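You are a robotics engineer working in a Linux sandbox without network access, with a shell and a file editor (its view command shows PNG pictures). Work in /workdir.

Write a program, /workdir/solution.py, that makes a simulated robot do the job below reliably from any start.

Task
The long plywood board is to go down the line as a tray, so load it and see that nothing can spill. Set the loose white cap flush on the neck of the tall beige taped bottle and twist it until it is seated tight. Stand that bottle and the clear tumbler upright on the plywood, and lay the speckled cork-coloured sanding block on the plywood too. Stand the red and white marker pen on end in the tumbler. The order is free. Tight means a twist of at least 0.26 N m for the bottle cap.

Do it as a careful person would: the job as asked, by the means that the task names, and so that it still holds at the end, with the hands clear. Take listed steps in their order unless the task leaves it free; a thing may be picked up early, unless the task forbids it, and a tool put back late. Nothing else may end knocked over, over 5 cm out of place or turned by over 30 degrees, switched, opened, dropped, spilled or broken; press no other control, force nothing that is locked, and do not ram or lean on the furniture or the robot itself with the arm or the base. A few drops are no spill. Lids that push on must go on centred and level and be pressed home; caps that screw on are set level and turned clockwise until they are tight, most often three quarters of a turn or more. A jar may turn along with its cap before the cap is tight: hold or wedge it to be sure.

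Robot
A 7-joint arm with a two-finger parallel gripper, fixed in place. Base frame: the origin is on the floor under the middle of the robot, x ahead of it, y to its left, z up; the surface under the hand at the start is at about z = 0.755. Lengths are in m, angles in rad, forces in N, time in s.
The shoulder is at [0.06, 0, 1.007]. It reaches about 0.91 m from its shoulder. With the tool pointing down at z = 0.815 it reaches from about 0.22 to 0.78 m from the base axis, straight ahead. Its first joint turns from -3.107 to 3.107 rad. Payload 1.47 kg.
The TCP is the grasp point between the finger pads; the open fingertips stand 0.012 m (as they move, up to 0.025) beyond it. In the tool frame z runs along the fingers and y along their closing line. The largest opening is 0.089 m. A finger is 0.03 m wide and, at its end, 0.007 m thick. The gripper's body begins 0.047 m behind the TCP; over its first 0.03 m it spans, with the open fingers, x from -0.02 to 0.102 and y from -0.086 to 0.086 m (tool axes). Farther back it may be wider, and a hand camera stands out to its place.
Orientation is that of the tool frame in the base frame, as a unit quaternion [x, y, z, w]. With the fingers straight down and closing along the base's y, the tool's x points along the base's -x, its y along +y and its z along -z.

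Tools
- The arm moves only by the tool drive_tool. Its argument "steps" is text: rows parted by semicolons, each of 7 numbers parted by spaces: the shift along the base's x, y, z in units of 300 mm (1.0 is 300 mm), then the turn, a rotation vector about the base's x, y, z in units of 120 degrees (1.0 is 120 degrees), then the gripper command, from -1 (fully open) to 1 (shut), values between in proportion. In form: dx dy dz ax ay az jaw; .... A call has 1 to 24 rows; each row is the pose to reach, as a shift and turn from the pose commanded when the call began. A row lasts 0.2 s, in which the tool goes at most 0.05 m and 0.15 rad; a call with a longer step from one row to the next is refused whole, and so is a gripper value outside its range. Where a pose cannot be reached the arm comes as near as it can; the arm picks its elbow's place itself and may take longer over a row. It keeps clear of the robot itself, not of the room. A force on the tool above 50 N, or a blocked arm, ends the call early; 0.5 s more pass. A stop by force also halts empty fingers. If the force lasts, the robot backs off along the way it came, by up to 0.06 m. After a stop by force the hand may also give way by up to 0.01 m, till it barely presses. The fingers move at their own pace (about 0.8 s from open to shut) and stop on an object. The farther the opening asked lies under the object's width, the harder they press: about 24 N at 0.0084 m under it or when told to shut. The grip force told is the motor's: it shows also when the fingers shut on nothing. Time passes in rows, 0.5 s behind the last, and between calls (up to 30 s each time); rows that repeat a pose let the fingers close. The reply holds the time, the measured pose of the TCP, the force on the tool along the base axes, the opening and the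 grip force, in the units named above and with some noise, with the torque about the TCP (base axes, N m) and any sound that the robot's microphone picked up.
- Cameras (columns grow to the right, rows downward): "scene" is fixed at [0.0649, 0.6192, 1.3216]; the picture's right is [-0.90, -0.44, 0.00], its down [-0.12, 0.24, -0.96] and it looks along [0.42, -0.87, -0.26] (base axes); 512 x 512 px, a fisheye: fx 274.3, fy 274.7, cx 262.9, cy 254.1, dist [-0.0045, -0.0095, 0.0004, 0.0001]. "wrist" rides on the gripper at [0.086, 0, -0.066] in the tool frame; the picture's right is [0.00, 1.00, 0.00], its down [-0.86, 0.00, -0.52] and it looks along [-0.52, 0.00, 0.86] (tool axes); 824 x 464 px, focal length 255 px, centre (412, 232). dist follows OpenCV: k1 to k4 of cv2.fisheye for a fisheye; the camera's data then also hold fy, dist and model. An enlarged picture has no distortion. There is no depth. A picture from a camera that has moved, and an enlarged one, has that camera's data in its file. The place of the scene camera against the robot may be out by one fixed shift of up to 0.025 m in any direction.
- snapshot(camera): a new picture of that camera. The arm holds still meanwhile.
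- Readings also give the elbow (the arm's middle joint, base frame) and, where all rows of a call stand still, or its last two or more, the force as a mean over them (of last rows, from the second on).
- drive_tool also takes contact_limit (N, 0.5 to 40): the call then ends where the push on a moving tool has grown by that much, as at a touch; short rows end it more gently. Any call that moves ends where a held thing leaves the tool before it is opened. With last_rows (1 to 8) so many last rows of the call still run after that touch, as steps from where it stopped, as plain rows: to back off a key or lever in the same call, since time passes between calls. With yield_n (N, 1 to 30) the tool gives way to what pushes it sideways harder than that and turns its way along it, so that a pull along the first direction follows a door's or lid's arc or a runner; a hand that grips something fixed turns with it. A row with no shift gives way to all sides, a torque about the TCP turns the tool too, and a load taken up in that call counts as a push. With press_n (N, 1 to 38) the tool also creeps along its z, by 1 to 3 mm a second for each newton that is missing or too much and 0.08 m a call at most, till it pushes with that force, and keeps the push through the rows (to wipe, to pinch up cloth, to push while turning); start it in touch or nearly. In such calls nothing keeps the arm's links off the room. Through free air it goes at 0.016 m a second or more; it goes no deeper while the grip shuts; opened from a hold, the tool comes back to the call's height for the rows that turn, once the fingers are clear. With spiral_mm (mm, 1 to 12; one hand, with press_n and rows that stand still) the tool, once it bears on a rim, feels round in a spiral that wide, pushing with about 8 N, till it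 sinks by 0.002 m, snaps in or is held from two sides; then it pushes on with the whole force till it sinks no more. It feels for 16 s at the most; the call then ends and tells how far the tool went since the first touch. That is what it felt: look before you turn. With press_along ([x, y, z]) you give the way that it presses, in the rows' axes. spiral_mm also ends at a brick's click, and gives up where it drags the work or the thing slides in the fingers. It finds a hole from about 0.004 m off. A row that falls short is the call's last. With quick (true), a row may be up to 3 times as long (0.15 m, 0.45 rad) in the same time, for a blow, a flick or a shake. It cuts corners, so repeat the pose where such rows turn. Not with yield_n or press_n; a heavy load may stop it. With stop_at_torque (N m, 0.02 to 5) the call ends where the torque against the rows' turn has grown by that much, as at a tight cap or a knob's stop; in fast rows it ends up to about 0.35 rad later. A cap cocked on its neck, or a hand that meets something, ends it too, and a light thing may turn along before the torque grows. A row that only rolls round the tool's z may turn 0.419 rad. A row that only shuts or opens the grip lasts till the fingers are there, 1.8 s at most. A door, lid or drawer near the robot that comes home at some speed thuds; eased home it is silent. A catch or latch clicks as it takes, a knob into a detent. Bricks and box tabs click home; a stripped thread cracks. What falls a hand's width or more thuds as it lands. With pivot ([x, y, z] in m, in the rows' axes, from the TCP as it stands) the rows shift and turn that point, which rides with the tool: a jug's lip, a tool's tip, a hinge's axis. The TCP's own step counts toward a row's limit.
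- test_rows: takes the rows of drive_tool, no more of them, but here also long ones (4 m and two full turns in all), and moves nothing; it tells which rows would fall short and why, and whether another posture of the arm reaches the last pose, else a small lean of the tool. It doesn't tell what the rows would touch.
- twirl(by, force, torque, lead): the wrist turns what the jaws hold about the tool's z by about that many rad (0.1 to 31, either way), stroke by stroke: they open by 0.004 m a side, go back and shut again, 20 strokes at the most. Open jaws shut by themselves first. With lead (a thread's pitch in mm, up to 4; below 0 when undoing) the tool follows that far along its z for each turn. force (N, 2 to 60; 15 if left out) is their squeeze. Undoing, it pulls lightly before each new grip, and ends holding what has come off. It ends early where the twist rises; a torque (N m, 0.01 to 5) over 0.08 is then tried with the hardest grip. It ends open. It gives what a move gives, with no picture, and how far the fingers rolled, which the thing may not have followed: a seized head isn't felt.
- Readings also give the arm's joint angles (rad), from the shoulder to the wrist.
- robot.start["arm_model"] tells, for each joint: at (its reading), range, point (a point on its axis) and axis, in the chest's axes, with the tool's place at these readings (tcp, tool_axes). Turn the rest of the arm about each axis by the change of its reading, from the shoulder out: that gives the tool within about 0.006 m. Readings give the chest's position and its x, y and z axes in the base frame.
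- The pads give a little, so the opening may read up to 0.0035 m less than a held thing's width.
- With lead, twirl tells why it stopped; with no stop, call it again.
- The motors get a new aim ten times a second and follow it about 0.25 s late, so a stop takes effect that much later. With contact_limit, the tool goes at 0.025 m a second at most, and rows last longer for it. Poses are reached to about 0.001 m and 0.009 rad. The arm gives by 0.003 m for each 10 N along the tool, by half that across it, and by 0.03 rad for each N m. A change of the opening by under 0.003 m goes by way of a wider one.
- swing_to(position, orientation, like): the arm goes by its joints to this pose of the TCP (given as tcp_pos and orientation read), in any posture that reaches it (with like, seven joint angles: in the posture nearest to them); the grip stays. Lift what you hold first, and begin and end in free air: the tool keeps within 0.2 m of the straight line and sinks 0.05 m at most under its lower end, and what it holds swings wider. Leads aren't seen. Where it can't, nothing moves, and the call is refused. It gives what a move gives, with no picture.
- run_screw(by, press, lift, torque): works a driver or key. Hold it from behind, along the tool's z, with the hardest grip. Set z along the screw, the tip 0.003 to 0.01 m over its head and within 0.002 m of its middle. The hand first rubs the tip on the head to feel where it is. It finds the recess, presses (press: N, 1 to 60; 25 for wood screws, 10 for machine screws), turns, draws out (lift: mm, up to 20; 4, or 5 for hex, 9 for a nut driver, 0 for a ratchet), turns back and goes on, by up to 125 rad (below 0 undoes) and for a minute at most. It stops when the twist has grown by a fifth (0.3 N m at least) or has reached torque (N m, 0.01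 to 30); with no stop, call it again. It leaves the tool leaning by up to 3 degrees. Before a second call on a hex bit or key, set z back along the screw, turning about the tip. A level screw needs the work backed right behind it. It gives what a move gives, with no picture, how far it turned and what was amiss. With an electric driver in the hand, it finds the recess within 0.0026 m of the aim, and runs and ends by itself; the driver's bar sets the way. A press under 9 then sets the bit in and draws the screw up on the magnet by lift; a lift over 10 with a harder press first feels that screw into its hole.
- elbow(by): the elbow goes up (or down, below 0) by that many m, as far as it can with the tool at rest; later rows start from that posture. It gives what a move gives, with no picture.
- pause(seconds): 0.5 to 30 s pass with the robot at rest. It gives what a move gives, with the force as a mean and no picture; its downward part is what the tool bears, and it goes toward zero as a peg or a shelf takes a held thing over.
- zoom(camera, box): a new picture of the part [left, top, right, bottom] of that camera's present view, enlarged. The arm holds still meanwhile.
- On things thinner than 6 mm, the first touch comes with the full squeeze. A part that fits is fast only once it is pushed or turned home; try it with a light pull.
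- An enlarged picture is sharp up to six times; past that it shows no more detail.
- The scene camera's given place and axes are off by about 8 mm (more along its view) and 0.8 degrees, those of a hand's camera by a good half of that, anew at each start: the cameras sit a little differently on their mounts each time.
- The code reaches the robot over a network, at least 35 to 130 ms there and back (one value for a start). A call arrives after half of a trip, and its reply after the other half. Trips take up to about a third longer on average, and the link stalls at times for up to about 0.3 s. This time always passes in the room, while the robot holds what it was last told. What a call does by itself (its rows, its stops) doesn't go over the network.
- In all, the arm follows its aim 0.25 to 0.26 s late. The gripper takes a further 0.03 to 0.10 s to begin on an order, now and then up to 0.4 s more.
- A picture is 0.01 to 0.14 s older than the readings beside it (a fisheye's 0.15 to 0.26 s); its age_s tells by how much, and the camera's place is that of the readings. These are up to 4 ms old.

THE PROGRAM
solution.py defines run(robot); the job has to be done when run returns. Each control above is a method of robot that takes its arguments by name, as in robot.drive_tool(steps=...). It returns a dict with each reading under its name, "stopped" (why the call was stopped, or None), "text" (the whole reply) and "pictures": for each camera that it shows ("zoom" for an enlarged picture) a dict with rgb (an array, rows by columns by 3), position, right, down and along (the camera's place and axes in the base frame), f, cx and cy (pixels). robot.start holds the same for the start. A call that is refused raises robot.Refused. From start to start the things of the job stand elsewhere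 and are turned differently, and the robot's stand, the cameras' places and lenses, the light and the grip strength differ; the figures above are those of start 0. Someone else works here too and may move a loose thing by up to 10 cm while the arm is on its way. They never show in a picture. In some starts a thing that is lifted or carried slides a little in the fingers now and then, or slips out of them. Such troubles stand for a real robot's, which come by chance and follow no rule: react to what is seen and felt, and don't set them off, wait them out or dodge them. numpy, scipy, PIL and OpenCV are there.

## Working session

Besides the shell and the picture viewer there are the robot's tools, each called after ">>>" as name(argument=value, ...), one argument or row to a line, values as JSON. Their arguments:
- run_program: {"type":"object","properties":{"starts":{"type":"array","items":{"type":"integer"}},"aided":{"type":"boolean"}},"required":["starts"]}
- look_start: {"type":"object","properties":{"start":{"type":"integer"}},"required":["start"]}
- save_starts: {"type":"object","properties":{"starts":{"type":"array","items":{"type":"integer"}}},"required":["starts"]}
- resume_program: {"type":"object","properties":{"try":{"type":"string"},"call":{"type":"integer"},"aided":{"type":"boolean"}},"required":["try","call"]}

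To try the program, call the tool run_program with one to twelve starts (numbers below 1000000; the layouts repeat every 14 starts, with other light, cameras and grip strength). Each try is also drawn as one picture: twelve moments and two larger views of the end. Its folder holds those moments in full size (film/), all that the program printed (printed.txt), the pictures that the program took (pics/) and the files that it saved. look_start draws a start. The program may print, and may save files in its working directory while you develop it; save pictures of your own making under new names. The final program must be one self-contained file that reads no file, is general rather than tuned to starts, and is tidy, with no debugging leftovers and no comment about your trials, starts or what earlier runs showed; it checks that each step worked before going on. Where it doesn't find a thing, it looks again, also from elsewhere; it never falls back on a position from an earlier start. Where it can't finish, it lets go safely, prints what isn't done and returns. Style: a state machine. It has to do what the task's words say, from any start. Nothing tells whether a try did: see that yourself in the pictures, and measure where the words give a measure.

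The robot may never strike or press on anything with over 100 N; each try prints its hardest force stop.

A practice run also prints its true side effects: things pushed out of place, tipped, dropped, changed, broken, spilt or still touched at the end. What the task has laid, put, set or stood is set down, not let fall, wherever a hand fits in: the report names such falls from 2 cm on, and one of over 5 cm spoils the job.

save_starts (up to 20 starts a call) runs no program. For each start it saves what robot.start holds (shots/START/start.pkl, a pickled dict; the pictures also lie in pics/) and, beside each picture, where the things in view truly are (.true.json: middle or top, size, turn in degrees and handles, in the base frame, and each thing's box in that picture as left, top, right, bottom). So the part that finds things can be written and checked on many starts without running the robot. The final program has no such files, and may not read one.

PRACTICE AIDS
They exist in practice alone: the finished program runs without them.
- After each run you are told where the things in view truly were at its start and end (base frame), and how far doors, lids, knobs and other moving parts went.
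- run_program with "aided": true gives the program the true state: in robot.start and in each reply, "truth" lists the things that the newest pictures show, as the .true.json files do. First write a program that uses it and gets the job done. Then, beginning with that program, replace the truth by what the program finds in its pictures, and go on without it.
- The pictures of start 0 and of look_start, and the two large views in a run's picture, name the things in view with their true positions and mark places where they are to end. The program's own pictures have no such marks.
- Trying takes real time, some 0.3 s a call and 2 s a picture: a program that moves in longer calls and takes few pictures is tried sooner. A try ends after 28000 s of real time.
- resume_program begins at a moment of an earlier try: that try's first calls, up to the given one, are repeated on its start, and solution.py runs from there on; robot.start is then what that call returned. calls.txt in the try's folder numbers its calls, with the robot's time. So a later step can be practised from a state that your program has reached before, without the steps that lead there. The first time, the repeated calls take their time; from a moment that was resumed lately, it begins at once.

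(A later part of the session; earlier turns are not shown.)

```bash
cd /workdir; cat dev/p4_plan.py dev/p5_planner.py
```

```text
# ---------------------------------------------------------------------------------------------------------------
# The bench
# ---------------------------------------------------------------------------------------------------------------

def cylinder(radius, height):
    """Points on the side and the top of an upright cylinder that stands on the origin."""
    circle = np.array([heading(angle) for angle in np.linspace(0, 2 * math.pi, 28, endpoint=False)])
    return np.vstack([radius * circle + z * UP for z in np.linspace(0, height, math.ceil(height / 0.012) + 1)]
                     + [0.5 * radius * circle + height * UP])


def brick(length, width, height):
    """Points all through a brick that lies on the origin."""
    spans = ((-length / 2, length / 2), (-width / 2, width / 2), (0.0, height))
    return np.array(list(itertools.product(*(np.linspace(low, high, math.ceil((high - low) / 0.01) + 1)
                                             for low, high in spans))))


SHAPES = {"board": brick(BOARD_LENGTH, BOARD_WIDTH, 0.0),
          "block": brick(BLOCK_LENGTH, BLOCK_WIDTH, BLOCK_HEIGHT),
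          "marker": brick(MARKER_LENGTH, 2 * MARKER_RADIUS, 2 * MARKER_RADIUS),
          "tumbler": cylinder(TUMBLER_RADIUS, TUMBLER_HEIGHT),
          "cap": cylinder(CAP_RADIUS, CAP_HEIGHT),
          "bottle": np.vstack([cylinder(BOTTLE_RADIUS, 0.21), cylinder(CAP_RADIUS, 0.047) + 0.21 * UP]),
          "standing marker": cylinder(0.06, 0.045) + TUMBLER_HEIGHT * UP}


def shape(thing, margin=0.0):
    """Points that outline a thing where it is."""
    points = SHAPES[thing.kind]
    return thing.foot + (points + margin * np.sign(points)) @ turn(thing.yaw * UP).T


def inside_board(board, points):
    """How far each point lies inside the board's edge."""
    local = np.abs((points - board.foot) @ turn(board.yaw * UP))
    return np.minimum(BOARD_LENGTH / 2 - local[..., 0], BOARD_WIDTH / 2 - local[..., 1])


class Bench:
    """What is known of the bench: the things of the job, the belt, and the clutter as a cloud of points."""
    STEP = 0.005

    def __init__(self):
        self.things = {}
        self.grid = level_grid(BENCH_MIDDLE, BENCH_HALF, self.STEP)
        self.across, self.belt_edges = heading(0.0), (0.0, 0.0)
        self.bare_belt = np.zeros(self.grid.shape[:2], bool)
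        self.clutter = np.zeros((0, 3))

    def inside_belt(self, points):
        """How far each point lies inside the belt's edges."""
        return np.minimum(points @ self.across - self.belt_edges[0], self.belt_edges[1] - points @ self.across)

    def depth_in(self, mask):
        """For each cell of the grid, how far it lies inside a mask."""
        return cv2.distanceTransform(mask.astype(np.uint8), cv2.DIST_L2, 5) * self.STEP

    def support(self, point):
        """The height of what a thing at this place stands on."""
        if inside_board(self.things["board"], point) > 0:
            return BOARD_TOP
        return BELT_TOP if self.inside_belt(point) > 0 else LEDGE_TOP

    def note(self, thing):
        """Record where a thing is; nothing else can be in that place."""
        self.things[thing.kind] = thing
        distances, _ = cKDTree(shape(thing)[:, :2]).query(self.clutter[:, :2], distance_upper_bound=0.008)
        self.clutter = self.clutter[distances > 0.008]

    def from_above(self, pictures):
        """The median colour of each cell, and whether it was seen."""
        colours, seen = map(np.array, zip(*(picture.spread(self.grid, self.STEP) for picture in pictures)))
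        median = np.ma.median(np.ma.array(colours, mask=np.stack([~seen] * 3, -1)), 0)
        return median.filled(0).astype(np.float32) + 1, seen.any(0)

    def belt_colour(self, colours, seen):
        """The colour that surrounds the board."""
        beyond = -inside_board(self.things["board"], self.grid)
        return np.median(colours[seen & (beyond > 0.012) & (beyond < 0.04)], 0)

    def chart(self, pictures):
        """Outline the belt and whatever lies about that is not part of the job."""
        pictures = [picture.without(shape(thing, 0.008) for thing in self.things.values()) for picture in pictures]
        colours, seen = self.from_above(pictures)
        ratio = np.log(cv2.GaussianBlur(colours / self.belt_colour(colours, seen), (0, 0), 0.7))
        shade = ratio.mean(-1)
        alike = (np.abs(shade) < 0.4) & (np.linalg.norm(ratio - shade[..., None], axis=-1) < 0.03)
        for thing in self.things.values():
            seen &= cKDTree(shape(thing)[:, :2]).query(self.grid[..., :2], distance_upper_bound=0.02)[0] > 0.02
        self.fit_belt(self.grid[seen], np.where(alike[seen], 1.0, -1.0))
        inside = self.inside_belt(self.grid)
        self.bare_belt = (inside > 0) & (alike | ~seen)

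        blobs = self.depth_in(~self.bare_belt & (inside > 0.01))
        heights = np.minimum(5 * blobs, 0.13) * (cv2.dilate(blobs, np.ones((11, 11))) > 0.02)
        ledge = seen & (inside < 0) & (inside > -0.2)
        heights[ledge & ((colours.min(-1) < 0.7 * colours.max(-1)) | (shade < -0.15))] = 0.02
        wooden = ledge & (self.depth_in(~ledge | (wood(colours, self.STEP) < 0.3)) < 0.02)
        heights[wooden] = np.maximum(heights[wooden], self.wood_heights(pictures, self.grid[wooden]))
        hidden = cv2.erode(heights, np.ones((3, 3))) - 0.01
        self.clutter = np.vstack([self.grid[(hidden < z) & (z <= heights)] + z * UP for z in np.arange(1, 14) / 100])

    def fit_belt(self, points, votes):
        """Find the straight strip that gathers the most votes."""
        best = 0.0
        for angle in np.radians(np.arange(0.0, 180.0, 1.0)):
            offsets = points @ heading(angle)
            sums = np.r_[0.0, np.cumsum(np.bincount(((offsets - offsets.min()) / self.STEP).astype(int), votes))]
            gains = sums - np.minimum.accumulate(sums)
            if gains.max() > best:
                best, last = gains.max(), gains.argmax()
                self.across = heading(angle)
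                self.belt_edges = offsets.min() + self.STEP * np.array([sums[:last].argmin(), last])

    def wood_heights(self, pictures, feet):
        """Over each foot, the highest point that shows wood in nearly all pictures."""
        masks = [wood(picture.colours, self.STEP) > 0.3 for picture in pictures]
        heights = np.zeros(len(feet))
        for height in np.arange(2, 11) / 100:
            views = np.array([picture.read(picture.clear, feet + height * UP) > 0 for picture in pictures])
            solid = np.array([picture.read(mask, feet + height * UP) for picture, mask in zip(pictures, masks)])
            heights[(views.sum(0) >= 3) & ((solid & views).sum(0) >= 0.8 * views.sum(0))] = height
        return heights


# ---------------------------------------------------------------------------------------------------------------
# Planning
# ---------------------------------------------------------------------------------------------------------------

@dataclass
class Grip:
    """How a kind of thing is gripped; heights are over its foot and tilts in degrees.

    A thing that is turned by `pitch` on its way is set down on its `heel`: so far behind and above its foot.
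    The wrist does that best with the given `twist`.
    """
    width: float
    opening: float
    lowest_tip: float
    contact_height: float
    tilts: tuple
    shifts: tuple = (0.0,)
    pitch: float = 0.0
    heel: tuple = (0.0, 0.0)
    twist: float = 0.0


GRIPS = {"block": Grip(BLOCK_WIDTH, 0.080, 0.005, 0.018, (0, 15, 25, 35, 43, 50), (0.0, -0.017, 0.017, -0.034, 0.034)),
         "tumbler": Grip(2 * TUMBLER_RADIUS, FULL_OPENING, 0.056, 0.085, (0, 15, 25, 35, 43, 50, 57)),
         "marker": Grip(2 * MARKER_RADIUS, 0.042, 0.002, MARKER_RADIUS, (-20, -10), (0.04, 0.028),
                        math.radians(72), (MARKER_LENGTH / 2, MARKER_RADIUS)),
         "cap": Grip(2 * CAP_RADIUS, 0.055, 0.0025, 0.009, (0, -12, 15, -22, 30)),
         "upturned cap": Grip(2 * CAP_RADIUS, 0.055, 0.002, 0.009, (-22, -16), (0.0,),
                              math.radians(80), (CAP_RADIUS, 0.0), 1.4),
         "cap on its side": Grip(2 * CAP_RADIUS, 0.055, 0.004, CAP_RADIUS, (-20, -12), (0.008,),
                                 math.radians(70), (CAP_HEIGHT / 2, 0.0), 1.4),
         "bottle": Grip(0.030, 0.060, 0.233, 0.246, (0, 20, 35, 45, 55, 65))}
HOVER = 0.05


@dataclass
class Hold:
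    """A thing in the hand: its outline and the point it is set down on, in the tool frame."""
    thing: Thing
    grasp: Pose

    def __post_init__(self):
        self.grip = self.thing.grip
        anchor = self.thing.foot - self.grip.heel[0] * heading(self.grasp.azimuth) + self.grip.heel[1] * UP
        self.anchor = (anchor - self.grasp.position) @ self.grasp.axes * [1.0, 0.0, 1.0]
        self.points = (shape(self.thing) - self.grasp.position) @ self.grasp.axes

    def outline(self, pose):
        return pose.position + self.points @ pose.axes.T

    def pose_for(self, spot, azimuth):
        """The tool's pose that sets the thing down on a spot."""
        tilt = self.grasp.tilt + self.grip.pitch
        return Pose(spot - lean(azimuth, tilt) @ self.anchor, azimuth, tilt)

    def left_at(self, pose):
        """The thing as it stands once it is let go at a pose."""
        askew = 0.0 if self.thing.awry else self.thing.yaw - self.grasp.azimuth
        return replace(self.thing, foot=pose.position + pose.axes @ self.anchor, yaw=pose.azimuth + askew)


def cheapest(options, further_cost):
    """Of options given as (cost, option), the one that costs least with further_cost(option, budget) added."""
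    least, best = math.inf, None
    for cost, option in sorted(options, key=lambda pair: pair[0]):
        if cost >= least - 0.05:
            break
        cost += further_cost(option, least - cost)
        if cost < least:
            least, best = cost, option
    return least, best


def box_gap(points, boxes):
    """The least distance from any point to any box; below zero for a point inside one."""
    beyond = np.abs(points[:, None] - boxes.mean(1)) - (boxes[:, 1] - boxes[:, 0]) / 2
    return (np.linalg.norm(np.maximum(beyond, 0), axis=-1) + np.minimum(beyond.max(-1), 0)).min(initial=1.0)


def camera_pose(place, azimuth, elevation):
    """The tool's pose that puts the camera at a place, looking `elevation` off straight down."""
    tilt = elevation + CAMERA_TILT
    return Pose(place - lean(azimuth, tilt) @ CAMERA_PLACE, azimuth, tilt)


class Planner:
    """Chooses poses and routes that the arm reaches and that keep clear of what is on the bench."""

    def __init__(self, kinematics, bench):
        self.kinematics, self.bench = kinematics, bench
        self.failed = []

    def obstacles(self, *ignored):
        """What must not be touched, as (points, wanted clearance, weight)."""
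        column = cylinder(0.065, 0.4) + self.kinematics.shoulder - 0.3 * UP
        groups = [(self.bench.clutter, 0.012, 2.0), (column, 0.03, 4.0)]
        groups += [(shape(thing), *((0.03, 10.0) if kind == "bottle" else (0.015, 3.0)))
                   for kind, thing in self.bench.things.items() if kind not in ("board", *ignored)]
        return [(cKDTree(points), wanted, weight) for points, wanted, weight in groups if len(points)]

    def crowding(self, poses, opening, obstacles, budget, hold=None):
        """A cost for passing through poses: it grows near obstacles, near the arm's limits and where it failed."""
        cost = sum(1 + (np.linalg.norm(turn_between(poses[0].axes, failed.axes)) < 0.3) for failed in self.failed
                   if apart(poses[0].position, failed.position) < 0.012
                   and abs(math.sin(poses[0].azimuth - failed.azimuth)) < 0.3)
        boxes, joints = hand_boxes(opening), None
        for pose in poses:
            joints = self.kinematics.solve(pose, joints)
            if joints is None and pose is not poses[0]:
                joints = self.kinematics.solve(pose)
            if joints is None or cost > budget:
                return math.inf
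            cost += max(0.0, 1.05 - joints[3], joints[3] - 2.6)
            links, axes = self.kinematics.links(joints), pose.axes
            for tree, wanted, weight in obstacles:
                near = tree.data[tree.query_ball_point(pose.position - 0.08 * axes[:, 2], 0.16)]
                gap = min(box_gap((near - pose.position) @ axes, boxes), tree.query(links)[0].min() - 0.06)
                if hold:
                    gap = min(gap, tree.query(hold.outline(pose), distance_upper_bound=0.04)[0].min() - 0.004)
                cost += weight * max(1 - gap / wanted, 0) ** 2
        return cost

    def azimuths(self, point, grip, widest=2.4):
        """Azimuths for the hand at a point, each with a cost for how far the wrist twists."""
        return [(0.25 * abs(twist - grip.twist), self.kinematics.outward(point) + twist)
                for twist in np.arange(-widest, widest + 0.01, 0.2)]

    def views(self, point):
        """Poses that look at a point: from as nearly overhead as the arm reaches, then from either side."""
        outward, backs = self.kinematics.outward(point), (0.0, 0.05, 0.1, 0.15, 0.2, 0.25)
        for twists, distances in (((0.0, -1.0, 1.0, -1.7, 1.7), backs), ((-0.8, -1.5, -2.2), backs[3:]),
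                                  ((0.8, 1.5, 2.2), backs[3:])):
            for back, twist in itertools.product(distances, twists):
                place = at_height(point, SAFE_HEIGHT + 0.105) - back * heading(outward + twist)
                pose = camera_pose(place, outward + twist, math.atan2(back, place[2] - point[2]))
                if self.kinematics.solve(pose) is not None:
                    yield pose
                    break

    def lookout(self, hold, entry):
        """A pose behind and beside an entry pose, from which the hand does not hide what is under that."""
        options = [(0.0, entry.shifted(aside * entry.axes[:, 1] - 0.1 * heading(entry.azimuth))) for aside in (-0.12, 0.12)]
        obstacles = self.obstacles(hold.thing.kind)
        _, pose = cheapest(options, lambda pose, budget: self.crowding([pose], hold.grip.width, obstacles, budget, hold))
        return pose or entry

    def high_over(self, pose):
        """The nearest pose over this one that is clear of everything on the bench."""
        outward = heading(self.kinematics.outward(pose.position))
        for shift in (0.0, -0.03, 0.03, -0.06, 0.06, -0.1, 0.1, -0.15, -0.2, -0.25):
            high = replace(pose, position=at_height(pose.position, SAFE_HEIGHT) + shift * outward)
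            if self.kinematics.solve(high) is not None:
                return high
        raise Trouble("the arm cannot rise here")

    def grasp(self, thing, tilt):
        """The best pose for gripping a thing at a tilt, as (cost, pose)."""
        grip = thing.grip
        height = grip.lowest_tip + finger_reach(grip.width) * math.cos(tilt) + 0.015 * abs(math.sin(tilt))
        back = max(height - grip.contact_height, 0.0) * math.tan(tilt)
        if thing.kind in ("block", "marker"):
            azimuths = [(0.25 * abs(wrap(azimuth - self.kinematics.outward(thing.foot))), azimuth)
                        for azimuth in (thing.yaw, thing.yaw + math.pi)]
        elif thing.awry == "cap on its side":
            azimuths = [(0.0, thing.yaw), (3.0, thing.yaw + math.pi)]
        else:
            azimuths = self.azimuths(thing.foot, grip)
        options = [(cost + 0.2 * rank, Pose(thing.foot + height * UP + (shift - back) * heading(azimuth), azimuth, tilt))
                   for cost, azimuth in azimuths for rank, shift in enumerate(grip.shifts)]
        obstacles = self.obstacles(thing.kind)
        return cheapest(options, lambda pose, budget: self.crowding([pose, pose.raised(HOVER)], grip.opening,
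                                                                    obstacles, budget))

    def spots(self, kind, goal):
        """Where a thing may be set down, as (cost, spot)."""
        things = self.bench.things
        if goal == "bottle":
            return [(0.0, things["bottle"].foot + (BOTTLE_HEIGHT - CAP_ENTRY) * UP)]
        if goal == "tumbler":
            foot = things["tumbler"].foot
            return [(0.0, foot + TUMBLER_FLOOR * UP - 0.01 * heading(self.kinematics.outward(foot)))]
        board = things["board"]
        if goal == "belt":
            room = self.bench.depth_in(self.bench.bare_belt & (inside_board(board, self.bench.grid) < 0))
            cells = self.bench.grid[::4, ::4][room[::4, ::4] > BOTTLE_RADIUS + 0.015]
            return [(3 * apart(cell, things[kind].foot) + 2 * apart(cell, self.kinematics.shoulder),
                     at_height(cell, BELT_TOP)) for cell in cells if apart(cell, self.kinematics.shoulder) < 0.68]
        wanted = 0.0 if kind == "tumbler" else 0.11
        return [(12 * abs(abs(along) - wanted) + 15 * abs(across),
                 at_height(board.foot + turn(board.yaw * UP) @ [along, across, 0.0], BOARD_TOP))
                for along in np.linspace(-0.1375, 0.1375, 21) for across in (-0.022, -0.011, 0.0, 0.011, 0.022)]

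    def set_down(self, hold, goal):
        """The best pose for letting a held thing go at its goal, as (cost, pose)."""
        kind = hold.thing.kind
        options = [(cost + twisting, (spot, azimuth)) for cost, spot in self.spots(kind, goal)
                   for twisting, azimuth in self.azimuths(spot, hold.grip, 2.4 if kind == "cap" else 1.2)]
        obstacles = self.obstacles(kind, goal)

        def further_cost(option, budget):
            pose, edge_cost = hold.pose_for(*option), 0.0
            if goal == "board":
                edge_cost = max(1 - inside_board(self.bench.things["board"], hold.outline(pose)).min() / 0.012, 0)
                if edge_cost > 0.7:
                    return math.inf
            poses = [pose, pose.raised(max(ENTRIES[goal], HOVER))]
            if hold.thing.awry:
                poses.append(replace(pose, tilt=hold.grasp.tilt))
            return edge_cost + self.crowding(poses, hold.grip.opening, obstacles, budget, hold)

        cost, option = cheapest(options, further_cost)
        return cost, option and hold.pose_for(*option)

    def pick(self, thing, goal):
        """The grasp that suits best both where a thing is and where it has to go."""
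        best = (math.inf, None)
        for rank, tilt in enumerate(np.radians(thing.grip.tilts)):
            cost, grasp = self.grasp(thing, tilt)
            cost += (0.3 if thing.kind == "cap" else 0.12) * rank
            if cost < best[0]:
                best = min(best, (cost + self.set_down(Hold(thing, grasp), goal)[0], grasp), key=lambda pair: pair[0])
        if best[1] is None:
            raise Trouble(f"no way to grip the {thing.kind} and reach its place")
        return best[1]

    def route(self, hold, start, end, least_lift):
        """Poses that take a held thing to `end`: up, over by as low and short a way as is clear, and down."""
        span = end.position - start.position
        aside = heading(bearing(span) + math.pi / 2)
        options = []
        for lift in least_lift + np.array([0.0, 0.015, 0.04, 0.075, 0.12]):
            first = start.raised(lift)
            last = end.raised(max(first.position[2] - end.position[2], 0.0))
            options.append((8 * lift, [first, last]))
            for share, offset in itertools.product((0.0, 0.25, 0.5, 0.75), (0.0, -0.09, 0.09, -0.18, 0.18)):
                via = self.kinematics.between(first, last, [share])[0]
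                via = via.shifted(offset * aside + (last.position[2] - via.position[2]) * UP)
                options.append((8 * lift + 0.1 + 1.5 * abs(offset), [first, via, last]))
        obstacles = self.obstacles(hold.thing.kind)

        def further_cost(stops, budget):
            poses = [pose for a, b in zip(stops, stops[1:]) for pose in self.kinematics.between(
                a, b, np.linspace(0, 1, 3 + int(np.linalg.norm(b.position - a.position) / 0.025))[1:])]
            return self.crowding(poses, hold.grip.width, obstacles, 2 * budget, hold) / 2

        cost, stops = cheapest(options, further_cost)
        if stops is None:
            raise Trouble(f"no way to carry the {hold.thing.kind}")
        return stops + [end]


ENTRIES = {"board": 0.025, "belt": 0.025, "tumbler": 0.10, "bottle": 0.045}
```

```bash
cd /workdir; cat dev/p2_vision.py
```

```text
# ---------------------------------------------------------------------------------------------------------------
# Seeing
# ---------------------------------------------------------------------------------------------------------------

class Camera:
    """What is learnt about the hand camera: the error of its mount, and its colour cast."""

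    def __init__(self):
        self.mount = np.zeros(6)
        self.gains = np.ones(3, np.float32)

    def calibrate(self, pictures):
        """Find the mount error under which the rays to matched features meet. Tells whether that worked."""
        sift = cv2.SIFT_create(3000, contrastThreshold=0.02, enable_precise_upscale=True)
        rays, marks = [], []
        for picture in pictures:
            points, described = sift.detectAndCompute(cv2.cvtColor(picture.rgb, cv2.COLOR_RGB2GRAY), picture.clear)
            flat = (np.array([point.pt for point in points]).reshape(-1, 2) - picture.centre) / picture.focal
            ray = np.c_[flat, np.ones(len(flat))]
            rays.append(ray / np.linalg.norm(ray, axis=1, keepdims=True))
            marks.append(described)
        pairs = [(i, j, rays[i][best.queryIdx], rays[j][best.trainIdx])
                 for i, j in itertools.combinations(range(len(pictures)), 2) if min(len(rays[i]), len(rays[j])) > 2
                 for best, second in cv2.BFMatcher().knnMatch(marks[i], marks[j], k=2)
                 if best.distance < 0.75 * second.distance]
        if len(pairs) < 100:
            return False
        first, second, ray_a, ray_b = map(np.array, zip(*pairs))
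        given_axes = np.array([picture.given_axes for picture in pictures])
        given_places = np.array([picture.given_place for picture in pictures])

        def misses(mount):
            axes, places = given_axes @ turn(mount[:3]), given_places + given_axes @ mount[3:]
            a, b = np.einsum("nij,nj->ni", axes[first], ray_a), np.einsum("nij,nj->ni", axes[second], ray_b)
            base, normal = places[second] - places[first], np.cross(a, b)
            square = (normal ** 2).sum(1) + 1e-9
            depths = np.array([(np.cross(base, ray) * normal).sum(1) / square for ray in (b, a)])
            return (base * normal).sum(1) / np.sqrt(square) / (np.hypot(*depths) + 1e-9), depths

        mount = np.zeros(6)
        for gate, spread in ((0.03, 0.004), (0.006, 0.0015), (0.003, 0.001)):
            miss, depths = misses(mount)
            good = (np.abs(miss) < gate) & (depths.min(0) > 0.15) & (depths.max(0) < 3.0)
            mount = least_squares(lambda x: np.r_[misses(x)[0][good] / spread, x[:3] / 0.02, x[3:] / 0.01],
                                  mount, loss="cauchy").x
        if good.sum() < 100:
            return False
        self.mount = mount
        return True

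    def balance(self, belt):
        """Correct the gains so that the colour seen on the belt becomes its plain grey-green."""
        gains = self.gains * BELT_COLOUR / belt
        self.gains = (gains / gains.mean()).astype(np.float32)


class Picture:
    """A picture of the hand camera, with the pixels that the hand itself covers masked out."""

    def __init__(self, data, camera, opening):
        self.rgb = np.ascontiguousarray(data["rgb"], dtype=np.uint8)
        self.camera = camera
        self.focal = float(data["f"])
        self.centre = np.array([data["cx"], data["cy"]]) - 0.5
        self.given_place = np.array(data["position"], float)
        self.given_axes = np.array([data["right"], data["down"], data["along"]], float).T
        self.clear = np.full(self.rgb.shape[:2], 255, np.uint8)
        tool = self.given_axes @ CAMERA_AXES.T
        margin = np.array([[-1.0], [1.0]]) * [0.003, 0.001, 0.003]
        for box in hand_boxes(opening)[:7]:
            self.blank(self.given_place + (corners(box + margin) - CAMERA_PLACE) @ tool.T)

    @property
    def place(self):
        return self.given_place + self.given_axes @ self.camera.mount[3:]

    @property
    def colours(self):
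        return cv2.GaussianBlur(self.rgb, (0, 0), 1.0) * self.camera.gains

    def pixels(self, points):
        """Column and row of each point; far outside the picture for points behind the camera."""
        local = (points - self.place) @ (self.given_axes @ turn(self.camera.mount[:3]))
        flat = local[..., :2] / np.maximum(local[..., 2:], 1e-3)
        return np.clip(flat * self.focal + self.centre, -2e4, 2e4).astype(np.float32)

    def blank(self, points):
        """Mask out what the convex hull of the points covers."""
        cv2.fillConvexPoly(self.clear, cv2.convexHull(np.rint(self.pixels(points)).astype(np.int32)), 0)

    def without(self, bodies):
        """A copy with some bodies, given as points, masked out."""
        other = copy.copy(self)
        other.clear = self.clear.copy()
        for points in bodies:
            other.blank(points)
        return other

    def read(self, image, points):
        """The values that an image of this picture's size has at the points; zero outside it."""
        columns, rows = np.rint(self.pixels(points)).astype(int).T
        inside = (columns >= 0) & (columns < image.shape[1]) & (rows >= 0) & (rows < image.shape[0])
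        return image[rows * inside, columns * inside] * inside

    def spread(self, points, step):
        """The colours seen at a level grid of points `step` apart, and where they are seen at all."""
        pixels = self.pixels(points)
        blur = 0.4 * step * self.focal / max(np.abs(self.place[2] - points[0, 0, 2]), 0.05)
        rgb = cv2.GaussianBlur(self.rgb, (0, 0), blur) if blur > 0.7 else self.rgb
        colours = cv2.remap(rgb, pixels, None, cv2.INTER_LINEAR, borderMode=cv2.BORDER_REPLICATE)
        seen = cv2.remap(self.clear, pixels, None, cv2.INTER_NEAREST) > 0
        return colours.astype(np.float32) * self.camera.gains, seen


BELT_COLOUR = np.array([97.0, 107.0, 105.0])


def ramp(values, low, high):
    return np.clip((values - low) / (high - low), 0.0, 1.0)


def warmth(colours):
    return (colours[..., 0] - colours[..., 2]) / (colours[..., 0] + colours[..., 2] + 20)


def redness(colours):
    return (colours[..., 0] - colours[..., 1]) / (colours[..., 0] + colours[..., 1] + 20)


def wood(colours, step):
    return ramp(warmth(colours), 0.09, 0.17) * ramp(redness(colours), 0.26, 0.20) * ramp(colours[..., 0], 40, 70)


def cork(colours, step):
    """Wood colour that is speckled: its shade varies in every direction, unlike at an edge."""
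    down, across = np.gradient(cv2.GaussianBlur(np.log(colours[..., 1] + 10), (0, 0), max(0.0006 / step, 0.3)))
    xx, yy, xy = (cv2.GaussianBlur(part, (0, 0), 0.0025 / step) for part in (across ** 2, down ** 2, across * down))
    weakest = np.maximum((xx + yy) / 2 - np.hypot((xx - yy) / 2, xy), 0)
    return wood(colours, step) * ramp(np.sqrt(weakest), 0.014, 0.026)


def red(colours, step):
    return ramp(redness(colours), 0.14, 0.26) * ramp(colours[..., 2] / (colours[..., 1] + 1), 0.7, 0.85)


def white(colours, step):
    return ramp(colours.min(-1), 90, 150) * ramp(np.abs(warmth(colours) - 0.02), 0.12, 0.07)


def pale(colours, step):
    """White that is brighter than what lies around it."""
    shade = colours.mean(-1)
    return white(colours, step) * ramp(shade / cv2.GaussianBlur(shade, (0, 0), 0.012 / step), 1.0, 1.1)


def beige(colours, step):
    warm = warmth(colours)
    return ramp(warm, 0.025, 0.055) * ramp(warm, 0.22, 0.17) * ramp(colours[..., 0], 45, 70)


def edges(colours, step):
    """The direction of clear edges as a doubled angle, so that both sides of a line agree."""
    smooth = cv2.GaussianBlur(colours, (0, 0), 0.7)
    slope = (cv2.Scharr(smooth, -1, 1, 0) + 1j * cv2.Scharr(smooth, -1, 0, 1)) / 32
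    return (slope ** 2).sum(-1) / ((np.abs(slope) ** 2).sum(-1) + 30)


def patch(length, width, shift=0.0):
    """A template that wants its feature inside a rectangle."""
    def weights(x, y, step):
        return ramp(np.maximum(np.abs(x - shift) - length / 2, np.abs(y) - width / 2), step / 2, -step / 2)
    return weights


def framed(length, width, band, shift=0.0):
    """A template that wants its feature inside a rectangle and not in a band around it."""
    def weights(x, y, step):
        inside = patch(length, width, shift)(x, y, step)
        around = patch(length + 2 * band, width + 2 * band, shift)(x, y, step) - inside
        return inside - around * inside.sum() / around.sum()
    return weights


def disc(radius, hole=-1.0):
    def weights(x, y, step):
        distance = np.hypot(x, y)
        return ramp(distance - radius, step / 2, -step / 2) * (distance > hole)
    return weights


def ring(radius):
    """A template that wants edges running along a circle."""
    def weights(x, y, step):
        return np.exp(-0.5 * ((np.hypot(x, y) - radius) / step) ** 2 - 2j * np.arctan2(y, x))
    return weights


@dataclass
class Look:
    """How a thing looks: layers of (height over its foot, feature, template, weight).

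    It fits within `radius` and repeats after a turn by `period`. It is sought on a grid of `step` and counts as
    found with a score of `enough`; the score shrinks if less than the share `in_view` is seen. A round top is
    given as `rim`: its height and the radii of its edges.
    """
    layers: list
    radius: float
    period: float = 0.0
    step: float = 0.002
    enough: float = 0.5
    in_view: float = 0.5
    rim: tuple = ()


def marker_layers(height, cap_weight):
    """The red cap, the red tail and the white barrel between them."""
    return [(height, red, framed(0.046, 0.018, 0.005, 0.0445), cap_weight),
            (height, red, framed(0.010, 0.015, 0.005, -0.0625), 1), (height, white, patch(0.070, 0.010, -0.018), 1)]


CAP_EDGE, NECK_EDGES = 0.0161, (0.0122, 0.0135)
BLOCK_LAYERS = [(BLOCK_HEIGHT, cork, framed(BLOCK_LENGTH, BLOCK_WIDTH, 0.012), 1),
                (BLOCK_HEIGHT, cork, patch(BLOCK_LENGTH, BLOCK_WIDTH), 1)]
BOARD_LOOK = Look([(0.0, wood, framed(BOARD_LENGTH, BOARD_WIDTH, 0.02), 1)], 0.23, math.pi, 0.005, 0.6)
FROM_AFAR = {
    "board": BOARD_LOOK,
    "block": Look(BLOCK_LAYERS, 0.085, math.pi, 0.0025, 0.4),
    "marker": Look(marker_layers(MARKER_RADIUS, 2), 0.08, 2 * math.pi, 0.003, 0.35),
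    "tumbler": Look([(TUMBLER_HEIGHT, edges, ring(0.039), 2), (0.003, edges, ring(0.027), 1)], 0.05, enough=0.15),
    "cap": Look([(CAP_HEIGHT, edges, ring(CAP_RADIUS), 3), (CAP_HEIGHT, white, disc(0.013), 1)], 0.025, enough=0.35),
    "bottle": Look([(z, beige, disc(BOTTLE_RADIUS), 1) for z in (0.02, 0.07, 0.12, 0.17, 0.21)], 0.035,
                   step=0.004, enough=0.4),
}
FROM_NEAR = {
    "board": replace(BOARD_LOOK, step=0.002, in_view=0.12),
    "block": Look(BLOCK_LAYERS, 0.085, math.pi, 0.0008, 0.66),
    "marker": Look(marker_layers(0.015, 1), 0.08, 2 * math.pi, 0.0008, 0.5),
    "tumbler": Look([(TUMBLER_HEIGHT, edges, ring(0.039), 1)], 0.045, step=0.0008, enough=0.45),
    "cap": Look([(CAP_HEIGHT, edges, ring(CAP_EDGE), 4), (CAP_HEIGHT, white, disc(0.013), 1)], 0.02,
                step=0.0004, enough=0.58, rim=(CAP_HEIGHT, CAP_EDGE)),
    "cap on its side": Look([(0.022, pale, framed(CAP_HEIGHT, 2 * CAP_RADIUS, 0.006), 1)], 0.028, math.pi, 0.0006, 0.75),
    "bottle": Look([*((BOTTLE_HEIGHT, edges, ring(radius), 1.5) for radius in NECK_EDGES),
                    (0.22, beige, disc(0.024, 0.020), 1)], 0.027, step=0.0004, rim=(BOTTLE_HEIGHT, *NECK_EDGES)),
    "capped bottle": Look([(CAPPED_HEIGHT, edges, ring(CAP_EDGE), 3), (CAPPED_HEIGHT, white, disc(0.013), 1),
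                           (0.21, beige, disc(0.026, 0.022), 1)], 0.029, step=0.0004, enough=0.58,
                          rim=(CAPPED_HEIGHT, CAP_EDGE)),
}


def level_grid(middle, half, step):
    """Points of a square level grid; x grows with the column and y with the row."""
    ticks = np.arange(-round(half / step), round(half / step) + 1) * step
    return np.stack([*np.meshgrid(ticks, ticks), np.zeros((len(ticks),) * 2)], -1) + middle


def correlate(image, kernel):
    if np.iscomplexobj(kernel):
        return correlate(image.real, kernel.real) - correlate(image.imag, kernel.imag)
    return cv2.matchTemplate(np.ascontiguousarray(image, np.float32), np.ascontiguousarray(kernel, np.float32),
                             cv2.TM_CCORR)


def match(look, pictures, middle, half, yaws=None, count=1):
    """The best places for a look within `half` of `middle`, as a list of (foot, yaw, score)."""
    step = look.step
    kernel_grid, places = level_grid(STILL, look.radius, step), level_grid(middle, half, step)
    grid = level_grid(middle, (len(kernel_grid) // 2 + len(places) // 2) * step, step)
    fused = {}
    for height, feature, _, _ in look.layers:
        if (height, feature) not in fused:
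            total, views = 0.0, 0.0
            for picture in pictures:
                colours, seen = picture.spread(grid + height * UP, step)
                total, views = total + feature(colours, step) * seen, views + seen
            fused[height, feature] = total, views
    if yaws is None:
        yaws = np.arange(0.0, look.period, math.radians(5)) if look.period else [0.0]
    best, best_yaw = np.full(places.shape[:2], -1.0), np.zeros(places.shape[:2])
    for yaw in yaws:
        x, y = kernel_grid @ heading(yaw), kernel_grid @ heading(yaw + math.pi / 2)
        score = 0.0
        for height, feature, template, weight in look.layers:
            total, views = fused[height, feature]
            kernel = template(x, y, step)
            for part in [kernel] if np.iscomplexobj(kernel) else [np.maximum(kernel, 0), np.minimum(kernel, 0)]:
                if part.any():
                    least = np.abs(part).sum() * max(look.in_view, 0.35 * (len(pictures) - 1))
                    score = score + weight * correlate(total, part) / np.maximum(correlate(views, np.abs(part)), least)
        score /= sum(layer[3] for layer in look.layers)
        best_yaw[score > best] = yaw
        best = np.maximum(best, score)
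    found = []
    for _ in range(count):
        peak = np.unravel_index(best.argmax(), best.shape)
        distance = np.linalg.norm(places - places[peak], axis=-1)
        weights = np.maximum(best - best[peak] + 0.04, 0) * (distance < 3.5 * step)
        found.append(((places * weights[..., None]).sum((0, 1)) / weights.sum(), best_yaw[peak], best[peak]))
        best[distance < max(look.radius / 2, 0.02)] = -1.0
    return found


def gauge(picture, middle, radii):
    """The middle of a level rim that is near a point, with a score. The rim's size tells its height."""
    look = Look([(0.0, edges, ring(radius), 1) for radius in radii], max(radii) + 0.002, step=0.0002)
    sight = (picture.place - middle) / (picture.place - middle)[2]
    found = [match(look, [picture], middle + rise * sight, 0.003)[0] for rise in np.arange(-0.005, 0.0051, 0.0005)]
    middles, _, scores = map(np.array, zip(*found))
    weights = np.maximum(scores - scores.max() + 0.04, 0)
    return weights @ middles / weights.sum(), scores.max()


def recognise(look, picture, guess, half, support, yaw=None):
    """The best place for a look within `half` of a guess, and near a yaw if one is given; roughly, then finely."""
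    rough = replace(look, step=2.5 * look.step)
    (foot, yaw, _), = match(rough, [picture], guess, half, None if yaw is None else [yaw])
    yaws = yaw + np.radians(np.arange(-6, 7)) if look.period else None
    foot, yaw, score = match(look, [picture], at_height(foot, support(foot)), 0.012, yaws)[0]
    if look.rim and score > look.enough and np.linalg.norm(foot + look.rim[0] * UP - picture.place) < 0.2:
        rim, quality = gauge(picture, foot + look.rim[0] * UP, look.rim[1:])
        log("gauge", (1000 * (rim - foot - look.rim[0] * UP)).round(1), round(quality, 2))
        foot = at_height(rim, foot[2])
    return foot, yaw, score


def hollow_side_up(picture, cap):
    """Whether a cap shows a bright rim around a darker inside."""
    circle = np.array([heading(angle) for angle in np.linspace(0, 2 * math.pi, 36)])
    shade = picture.colours.mean(-1)
    rim, inside = (np.median(picture.read(shade, cap + CAP_HEIGHT * UP + radius * circle)) for radius in (0.015, 0.012))
    log("hollow", round(rim / inside, 2))
    return bool(rim > 1.3 * inside)


def marker_stands(pictures, tumbler):
    """Whether pictures from several sides agree on a red end over the tumbler's rim and a barrel inside it."""
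    def agreed(features, radius, low, high):
        points = np.vstack([level_grid(tumbler.foot + z * UP, radius, 0.003).reshape(-1, 3)
                            for z in np.arange(low, high, 0.003)])
        return np.all([picture.read(sum(feature(picture.colours, 0) for feature in features) > 0.4, points)
                       for picture in pictures], 0).sum()

    log("marker", agreed([red], 0.07, TUMBLER_HEIGHT + 0.02, MARKER_LENGTH + 0.015), agreed([red, white], 0.024, 0.025, 0.06))
    return (agreed([red], 0.07, TUMBLER_HEIGHT + 0.02, MARKER_LENGTH + 0.015) > 8
            and agreed([red, white], 0.024, 0.025, 0.06) > 30)
```

```bash
cd /workdir; ls runs | tail -12; for d in runs/030*; do echo $d; grep -E "^  R |bear|twist|cap took|tight" $d/log.txt | grep -v twist | cut -c1-170; done
```

```text
028_start39
028_start43
029_start39
029_start45
029_start46
029_start47
029_start48
029_start49
029_start50
029_start51
030_start41
030_start46
runs/030_start41
  bear 9.0 0 [-0.67  0.49  8.31]
  R before (139.0, -33.0, 0.999)
  R 15 0.04 [0.6 0.5 7.4] [-0.19, 0.04] (311.0, -34.0, 0.996) 
  bear 1.0 0 [0.71 0.16 1.89]
  bear 37.0 1 [ 0.03  0.6  36.84]
  R 4 0.02 [ 0.7  1.2 36.8] [-0.03, 0.0] (301.0, -34.0, 0.996) 
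  R 4 0.05 [ 0.4  2.  35.2] [-0.01, -0.01] (292.0, -34.0, 0.996) 
  R 4 0.02 [ 3.1  0.4 35.6] [-0.12, 0.05] (283.0, -34.0, 0.996) 
  R 4 0.04 [ 0.9  0.9 35.4] [-0.05, 0.07] (273.0, -34.0, 0.996) 
  R 4 0.0 [ 2.   1.3 36.9] [-0.02, 0.15] (265.0, -35.0, 0.996) 
  R 4 0.1 [ 2.1  0.6 35.9] [0.02, 0.07] (256.0, -35.0, 0.996) 
  R 4 0.13 [ 2.8  0.9 34.8] [0.06, 0.1] (249.0, -36.0, 0.996) 
  R 4 0.11 [ 1.7  0.  35.2] [0.03, 0.09] (247.0, -43.0, 0.996) 
  bear 1.0 1 [0.12 0.24 1.02]
the cap did not come tight
  bear 37.0 1 [-0.2   0.39 36.9 ]
  R 4 0.27 [-0.8 -1.2 37.1] [-0.05, -0.02] (240.0, -44.0, 0.996) 
  R 4 0.35 [ 0.9  0.1 37.4] [-0.15, -0.07] (237.0, -44.0, 0.996) 
  R 4 0.27 [ 2.   0.6 34.6] [-0.17, -0.1] (238.0, -47.0, 0.996) 
  bear 1.0 1 [-0.24  0.    1.06]
  bear 37.0 1 [-0.09  0.08 36.99]
  R 4 0.38 [ 0.8  1.2 35.3] [0.01, -0.06] (238.0, -48.0, 0.996) 
  bear 1.0 1 [0.23 0.19 1.2 ]
  bear 37.0 1 [ 0.28  0.23 36.88]
  R 4 0.06 [-0.2  0.2 34.3] [-0.07, -0.01] (238.0, -49.0, 0.996) 
  R 4 0.12 [-0.6  0.5 34.3] [-0.09, 0.09] (238.0, -49.0, 0.996) 
  R 4 0.17 [ 1.2 -0.4 33. ] [-0.11, 0.05] (238.0, -50.0, 0.996) 
  R 4 0.19 [ 1.3 -0.6 31.9] [-0.14, 0.04] (238.0, -50.0, 0.996) 
  R 4 0.2 [ 1.6 -3.1 32.9] [-0.15, 0.1] (238.0, -52.0, 0.996) 
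  bear 1.0 1 [0.28 0.51 0.97]
the cap did not come tight
  bear 37.0 1 [-0.19  0.31 37.05]
  R 4 0.28 [ 0.8  0.8 35.5] [-0.1, -0.09] (238.0, -53.0, 0.996) 
  R 4 0.2 [ 2.6  0.6 35.1] [-0.1, -0.04] (237.0, -54.0, 0.996) 
  bear 1.0 1 [0.06 0.33 0.88]
the cap did not come tight
runs/030_start46
  bear 9.0 1 [-0.02 -0.71  8.93]
  R before (178.0, -4.0, 0.998)
  R 15 0.03 [-0.3 -0.8  6.6] [-0.36, 0.02] (351.0, -6.0, 0.996) 
  bear 1.0 0 [-0.13  0.42  1.98]
  bear 37.0 3 [ 0.45  0.65 36.85]
  R 4 0.06 [ 1.3  1.9 36.7] [0.04, -0.11] (341.0, -6.0, 0.996) 
  R 4 0.01 [ 2.1  1.8 36.6] [-0.09, -0.02] (332.0, -6.0, 0.996) 
  R 4 0.04 [ 0.9  1.6 37. ] [-0.04, 0.01] (323.0, -6.0, 0.996) 
  R 4 0.01 [ 2.   1.3 35.8] [-0.05, 0.05] (314.0, -6.0, 0.996) 
  R 4 -0.01 [ 1.8  1.5 36.3] [-0.01, 0.04] (305.0, -6.0, 0.996) 
  R 4 0.02 [ 1.1  1.3 36. ] [-0.01, 0.15] (297.0, -7.0, 0.996) 
  R 4 0.09 [ 1.7  0.1 36.3] [0.03, 0.08] (289.0, -8.0, 0.996) 
  R 4 0.11 [ 2.5 -0.5 36.4] [0.0, 0.13] (286.0, -14.0, 0.996) 
  bear 1.0 1 [0.04 0.06 0.98]
the cap did not come tight
  bear 37.0 1 [ 0.25  0.45 37.  ]
  R 4 0.3 [ 1.1 -0.5 36.4] [-0.05, -0.01] (281.0, -15.0, 0.996) 
  R 4 0.23 [ 2.8  0.3 36.9] [-0.07, -0.01] (281.0, -16.0, 0.996) 
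  bear 1.0 1 [-0.23  0.62  0.95]
  bear 37.0 1 [-0.09  0.55 36.92]
  R 4 0.39 [ 1.2  0.  37.2] [-0.1, -0.13] (278.0, -17.0, 0.996) 
  bear 1.0 1 [ 0.08 -0.02  1.08]
  bear 37.0 1 [-0.39  0.67 36.94]
  R 4 0.33 [ 1.   0.9 36.5] [-0.05, -0.06] (277.0, -17.0, 0.996) 
  R 4 0.3 [ 0.5 -0.5 36.3] [-0.06, -0.02] (277.0, -18.0, 0.996) 
  bear 1.0 1 [0.09 0.23 0.97]
  bear 37.0 1 [-0.37  0.6  37.07]
  R 4 0.31 [ 1.   0.8 36.5] [0.01, -0.1] (277.0, -19.0, 0.996) 
  R 4 0.36 [ 2.5  0.  35.6] [-0.21, -0.08] (277.0, -20.0, 0.996) 
  R 4 0.23 [ 3.2 -1.3 36.5] [-0.23, -0.05] (277.0, -24.0, 0.996) 
  bear 1.0 1 [0.25 0.14 0.89]
```

```bash
cd /workdir; for d in runs/029* runs/026*; do echo $d; grep -E "twist|cap took|tight" $d/log.txt | cut -c1-120; done; cat runs/029_start45/printed.txt | tail -30
```

```text
runs/029_start39
Not done: twist the cap tight.
runs/029_start45
  twist [ 1.   0.  37.8] [-0.06, -0.01, 0.24]
  twist [ 0.8 -0.1 36.1] [-0.05, 0.09, 0.37]
The cap took a twist of 0.37 N m.
runs/029_start46
  twist [ 0.4  1.  36.3] [-0.06, -0.03, 0.24]
  twist [ 3.1  0.  37.7] [-0.17, -0.12, 0.26]
  twist [ 3.1 -0.6 36. ] [-0.2, -0.07, 0.21]
TIGHTEN: the cap did not come tight
  twist [-0.4  0.5 37.7] [-0.03, 0.0, 0.29]
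  twist [ 1.9  0.8 36.1] [-0.11, -0.01, 0.25]
TIGHTEN: the cap did not come tight
  twist [ 0.5  0.9 36.5] [-0.01, 0.0, 0.29]
  twist [ 0.6  1.1 34.6] [-0.05, -0.07, 0.12]
TIGHTEN: the cap did not come tight
  twist [ 0.   1.2 37. ] [-0.1, -0.01, 0.4]
The cap took a twist of 0.40 N m.
runs/029_start47
  twist [ 0.9  0.7 38.7] [0.03, 0.02, 0.35]
  twist [ 1.2 -1.9 36.2] [-0.05, 0.05, 0.33]
The cap took a twist of 0.35 N m.
runs/029_start48
  twist [ 0.   0.7 35.4] [-0.03, 0.02, 0.26]
  twist [ 0.9  0.6 36.5] [-0.07, 0.02, 0.4]
The cap took a twist of 0.40 N m.
runs/029_start49
  twist [ 0.1 -2.1 36.3] [-0.08, 0.05, 0.26]
  twist [-1.9 -0.8 37.4] [-0.04, 0.2, 0.29]
  twist [ 0.4 -2.4 38.4] [-0.07, 0.21, 0.29]
TIGHTEN: the cap did not come tight
  twist [-0.1  0.1 38. ] [-0.04, 0.05, 0.36]
  twist [ 0.2 -1.4 38.1] [-0.16, 0.15, 0.34]
The cap took a twist of 0.36 N m.
runs/029_start50
  twist [ 1.3  0.3 35.6] [-0.06, -0.03, 0.26]
  twist [-1.2 -0.6 37.6] [-0.13, 0.01, 0.38]
The cap took a twist of 0.38 N m.
runs/029_start51
  twist [ 0.5  1.8 36.2] [-0.14, -0.02, 0.34]
  twist [ 3.4 -1.  36.7] [-0.16, -0.07, 0.17]
The cap took a twist of 0.34 N m.
runs/026_start37
  twist [ 0.7  0.8 36.8] [-0.07, 0.02, 0.27]
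  twist [ 0.6  0.3 36.6] [-0.12, 0.0, 0.39]
The cap took a twist of 0.39 N m.
runs/026_start38
  twist [ 2.9 -0.1 35.8] [-0.07, 0.03, 0.26]
  twist [ 0.8 -0.8 36.2] [-0.07, 0.0, 0.23]
TIGHTEN: the cap did not come tight
  twist [ 1.4 -0.3 36.1] [-0.12, -0.01, 0.34]
  twist [ 2.5 -2.  36. ] [-0.17, 0.04, 0.32]
The cap took a twist of 0.34 N m.
runs/026_start39
Not done: twist the cap tight.
runs/026_start40
  twist [-1.6  0.7 39.2] [0.0, 0.08, 0.33]
  twist [-1.3 -0.9 38.6] [-0.08, 0.12, 0.39]
The cap took a twist of 0.39 N m.
runs/026_start41
  twist [ 1.   1.  36.3] [-0.07, -0.07, 0.26]
  twist [ 2.2  2.  35.5] [-0.07, -0.05, 0.23]
TIGHTEN: the cap did not come tight
  twist [ 0.4  0.5 37.4] [-0.04, -0.01, 0.35]
  twist [ 3.1  1.1 36.1] [-0.16, -0.06, 0.27]
The cap took a twist of 0.35 N m.
runs/026_start42
  twist [ 1.8 -0.3 36.5] [-0.07, -0.01, 0.23]
  twist [ 1.  -1.1 37.8] [-0.18, 0.02, 0.39]
The cap took a twist of 0.39 N m.
runs/026_start43
Not done: twist the cap tight.
runs/026_start44
Not done: twist the cap tight.
The cap took a twist of 0.37 N m.
```

```bash
cd /workdir; grep -hE "sunk|cap top" runs/029*/log.txt runs/026*/log.txt runs/025*/log.txt | cut -c1-150 | sed 's/The twist against/tw/' | awk '{print substr($0,1,60), $NF}' | head -60; cat dev/sub.py; cat dev/ev.sh
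```

```text
  sunk 0.0024 None 0.05 0.05
  cap top [ 0.1 -0.4 -0.3] -0.3]
  sunk 0.0028 None 0.09 0.09
  cap top [-0.6  0.2 -0.2] -0.2]
  sunk 0.0001 stopped in row 7: the torque grew by the amoun 0.0
  cap top [-0.  -0.2 -0.4] -0.4]
  sunk 0.0001 stopped in row 14: the torque grew by the amou -0.05
  cap top [ 0.1  0.5 -0.6] -0.6]
  sunk 0.0 stopped in row 4: the torque grew by the amount a -0.06
  cap top [ 0.4  0.9 -0.4] -0.4]
  sunk 0.0027 stopped in row 24: the torque grew by the amou -0.1
  cap top [-0.3 -0.1 -0.3] -0.3]
  sunk 0.0025 None 0.08 0.08
  cap top [ 0.4  0.4 -0.5] -0.5]
  sunk 0.0024 None 0.1 0.1
  cap top [-0.  -1.  -0.3] -0.3]
  sunk 0.0004 stopped in row 12: the torque grew by the amou 0.0
  cap top [ 0.2 -0.4 -0.6] -0.6]
  sunk 0.0027 None 0.04 0.04
  cap top [ 0.9  0.5 -0.2] -0.2]
  sunk 0.0032 None 0.09 0.09
  cap top [ 0.5 -0.1 -0.3] -0.3]
  sunk 0.0026 None 0.03 0.03
  cap top [-0.1 -0.2 -0.5] -0.5]
  sunk 0.0026 stopped in row 22: the torque grew by the amou 0.01
  cap top [ 0.3 -0.2 -0.4] -0.4]
  sunk 0.0001 stopped in row 11: the torque grew by the amou -0.08
  cap top [ 0.1 -0.1 -0.4] -0.4]
  sunk 0.0027 None 0.14 0.14
  cap top [-0.  -0.6 -0.3] -0.3]
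  sunk 0.0031 None 0.09 0.09
  cap top [ 0.2  0.4 -0.4] -0.4]
  sunk 0.0 stopped in row 8: the torque grew by the amount a 0.0
  cap top [ 0.3  0.6 -0.3] -0.3]
  sunk 0.0026 None 0.05 0.05
  cap top [ 0.2  0.5 -0.2] -0.2]
  sunk 0.003 None 0.06 0.06
  cap top [ 0.1 -0.1 -0.3] -0.3]
  sunk 0.0 stopped in row 4: the torque grew by the amount a -0.05
  cap top [-0.1 -0.5 -0.4] -0.4]
  sunk 0.0028 None 0.04 0.04
  cap top [ 0.7  0.2 -0.3] -0.3]
def sub(path, old, new):
    path = '/workdir/dev/' + path + '.py'
    s = open(path).read()
    assert s.count(old) == 1, (path, old, s.count(old))
    open(path, 'w').write(s.replace(old, new))
#!/bin/sh
# short view of the logs of a run
for d in /workdir/runs/$1_start*; do echo "== $d"; grep -E "^[A-Z]|^  short|attempts" $d/log.txt | cut -c1-${2:-130}; echo "  pecks $(grep -c 'fit cap' $d/log.txt) puts $(grep 'put down' $d/log.txt | awk '{printf "%s ", $4}') twists $(grep 'twist \[' $d/log.txt | awk '{printf "%s ", $NF}')"; done
```

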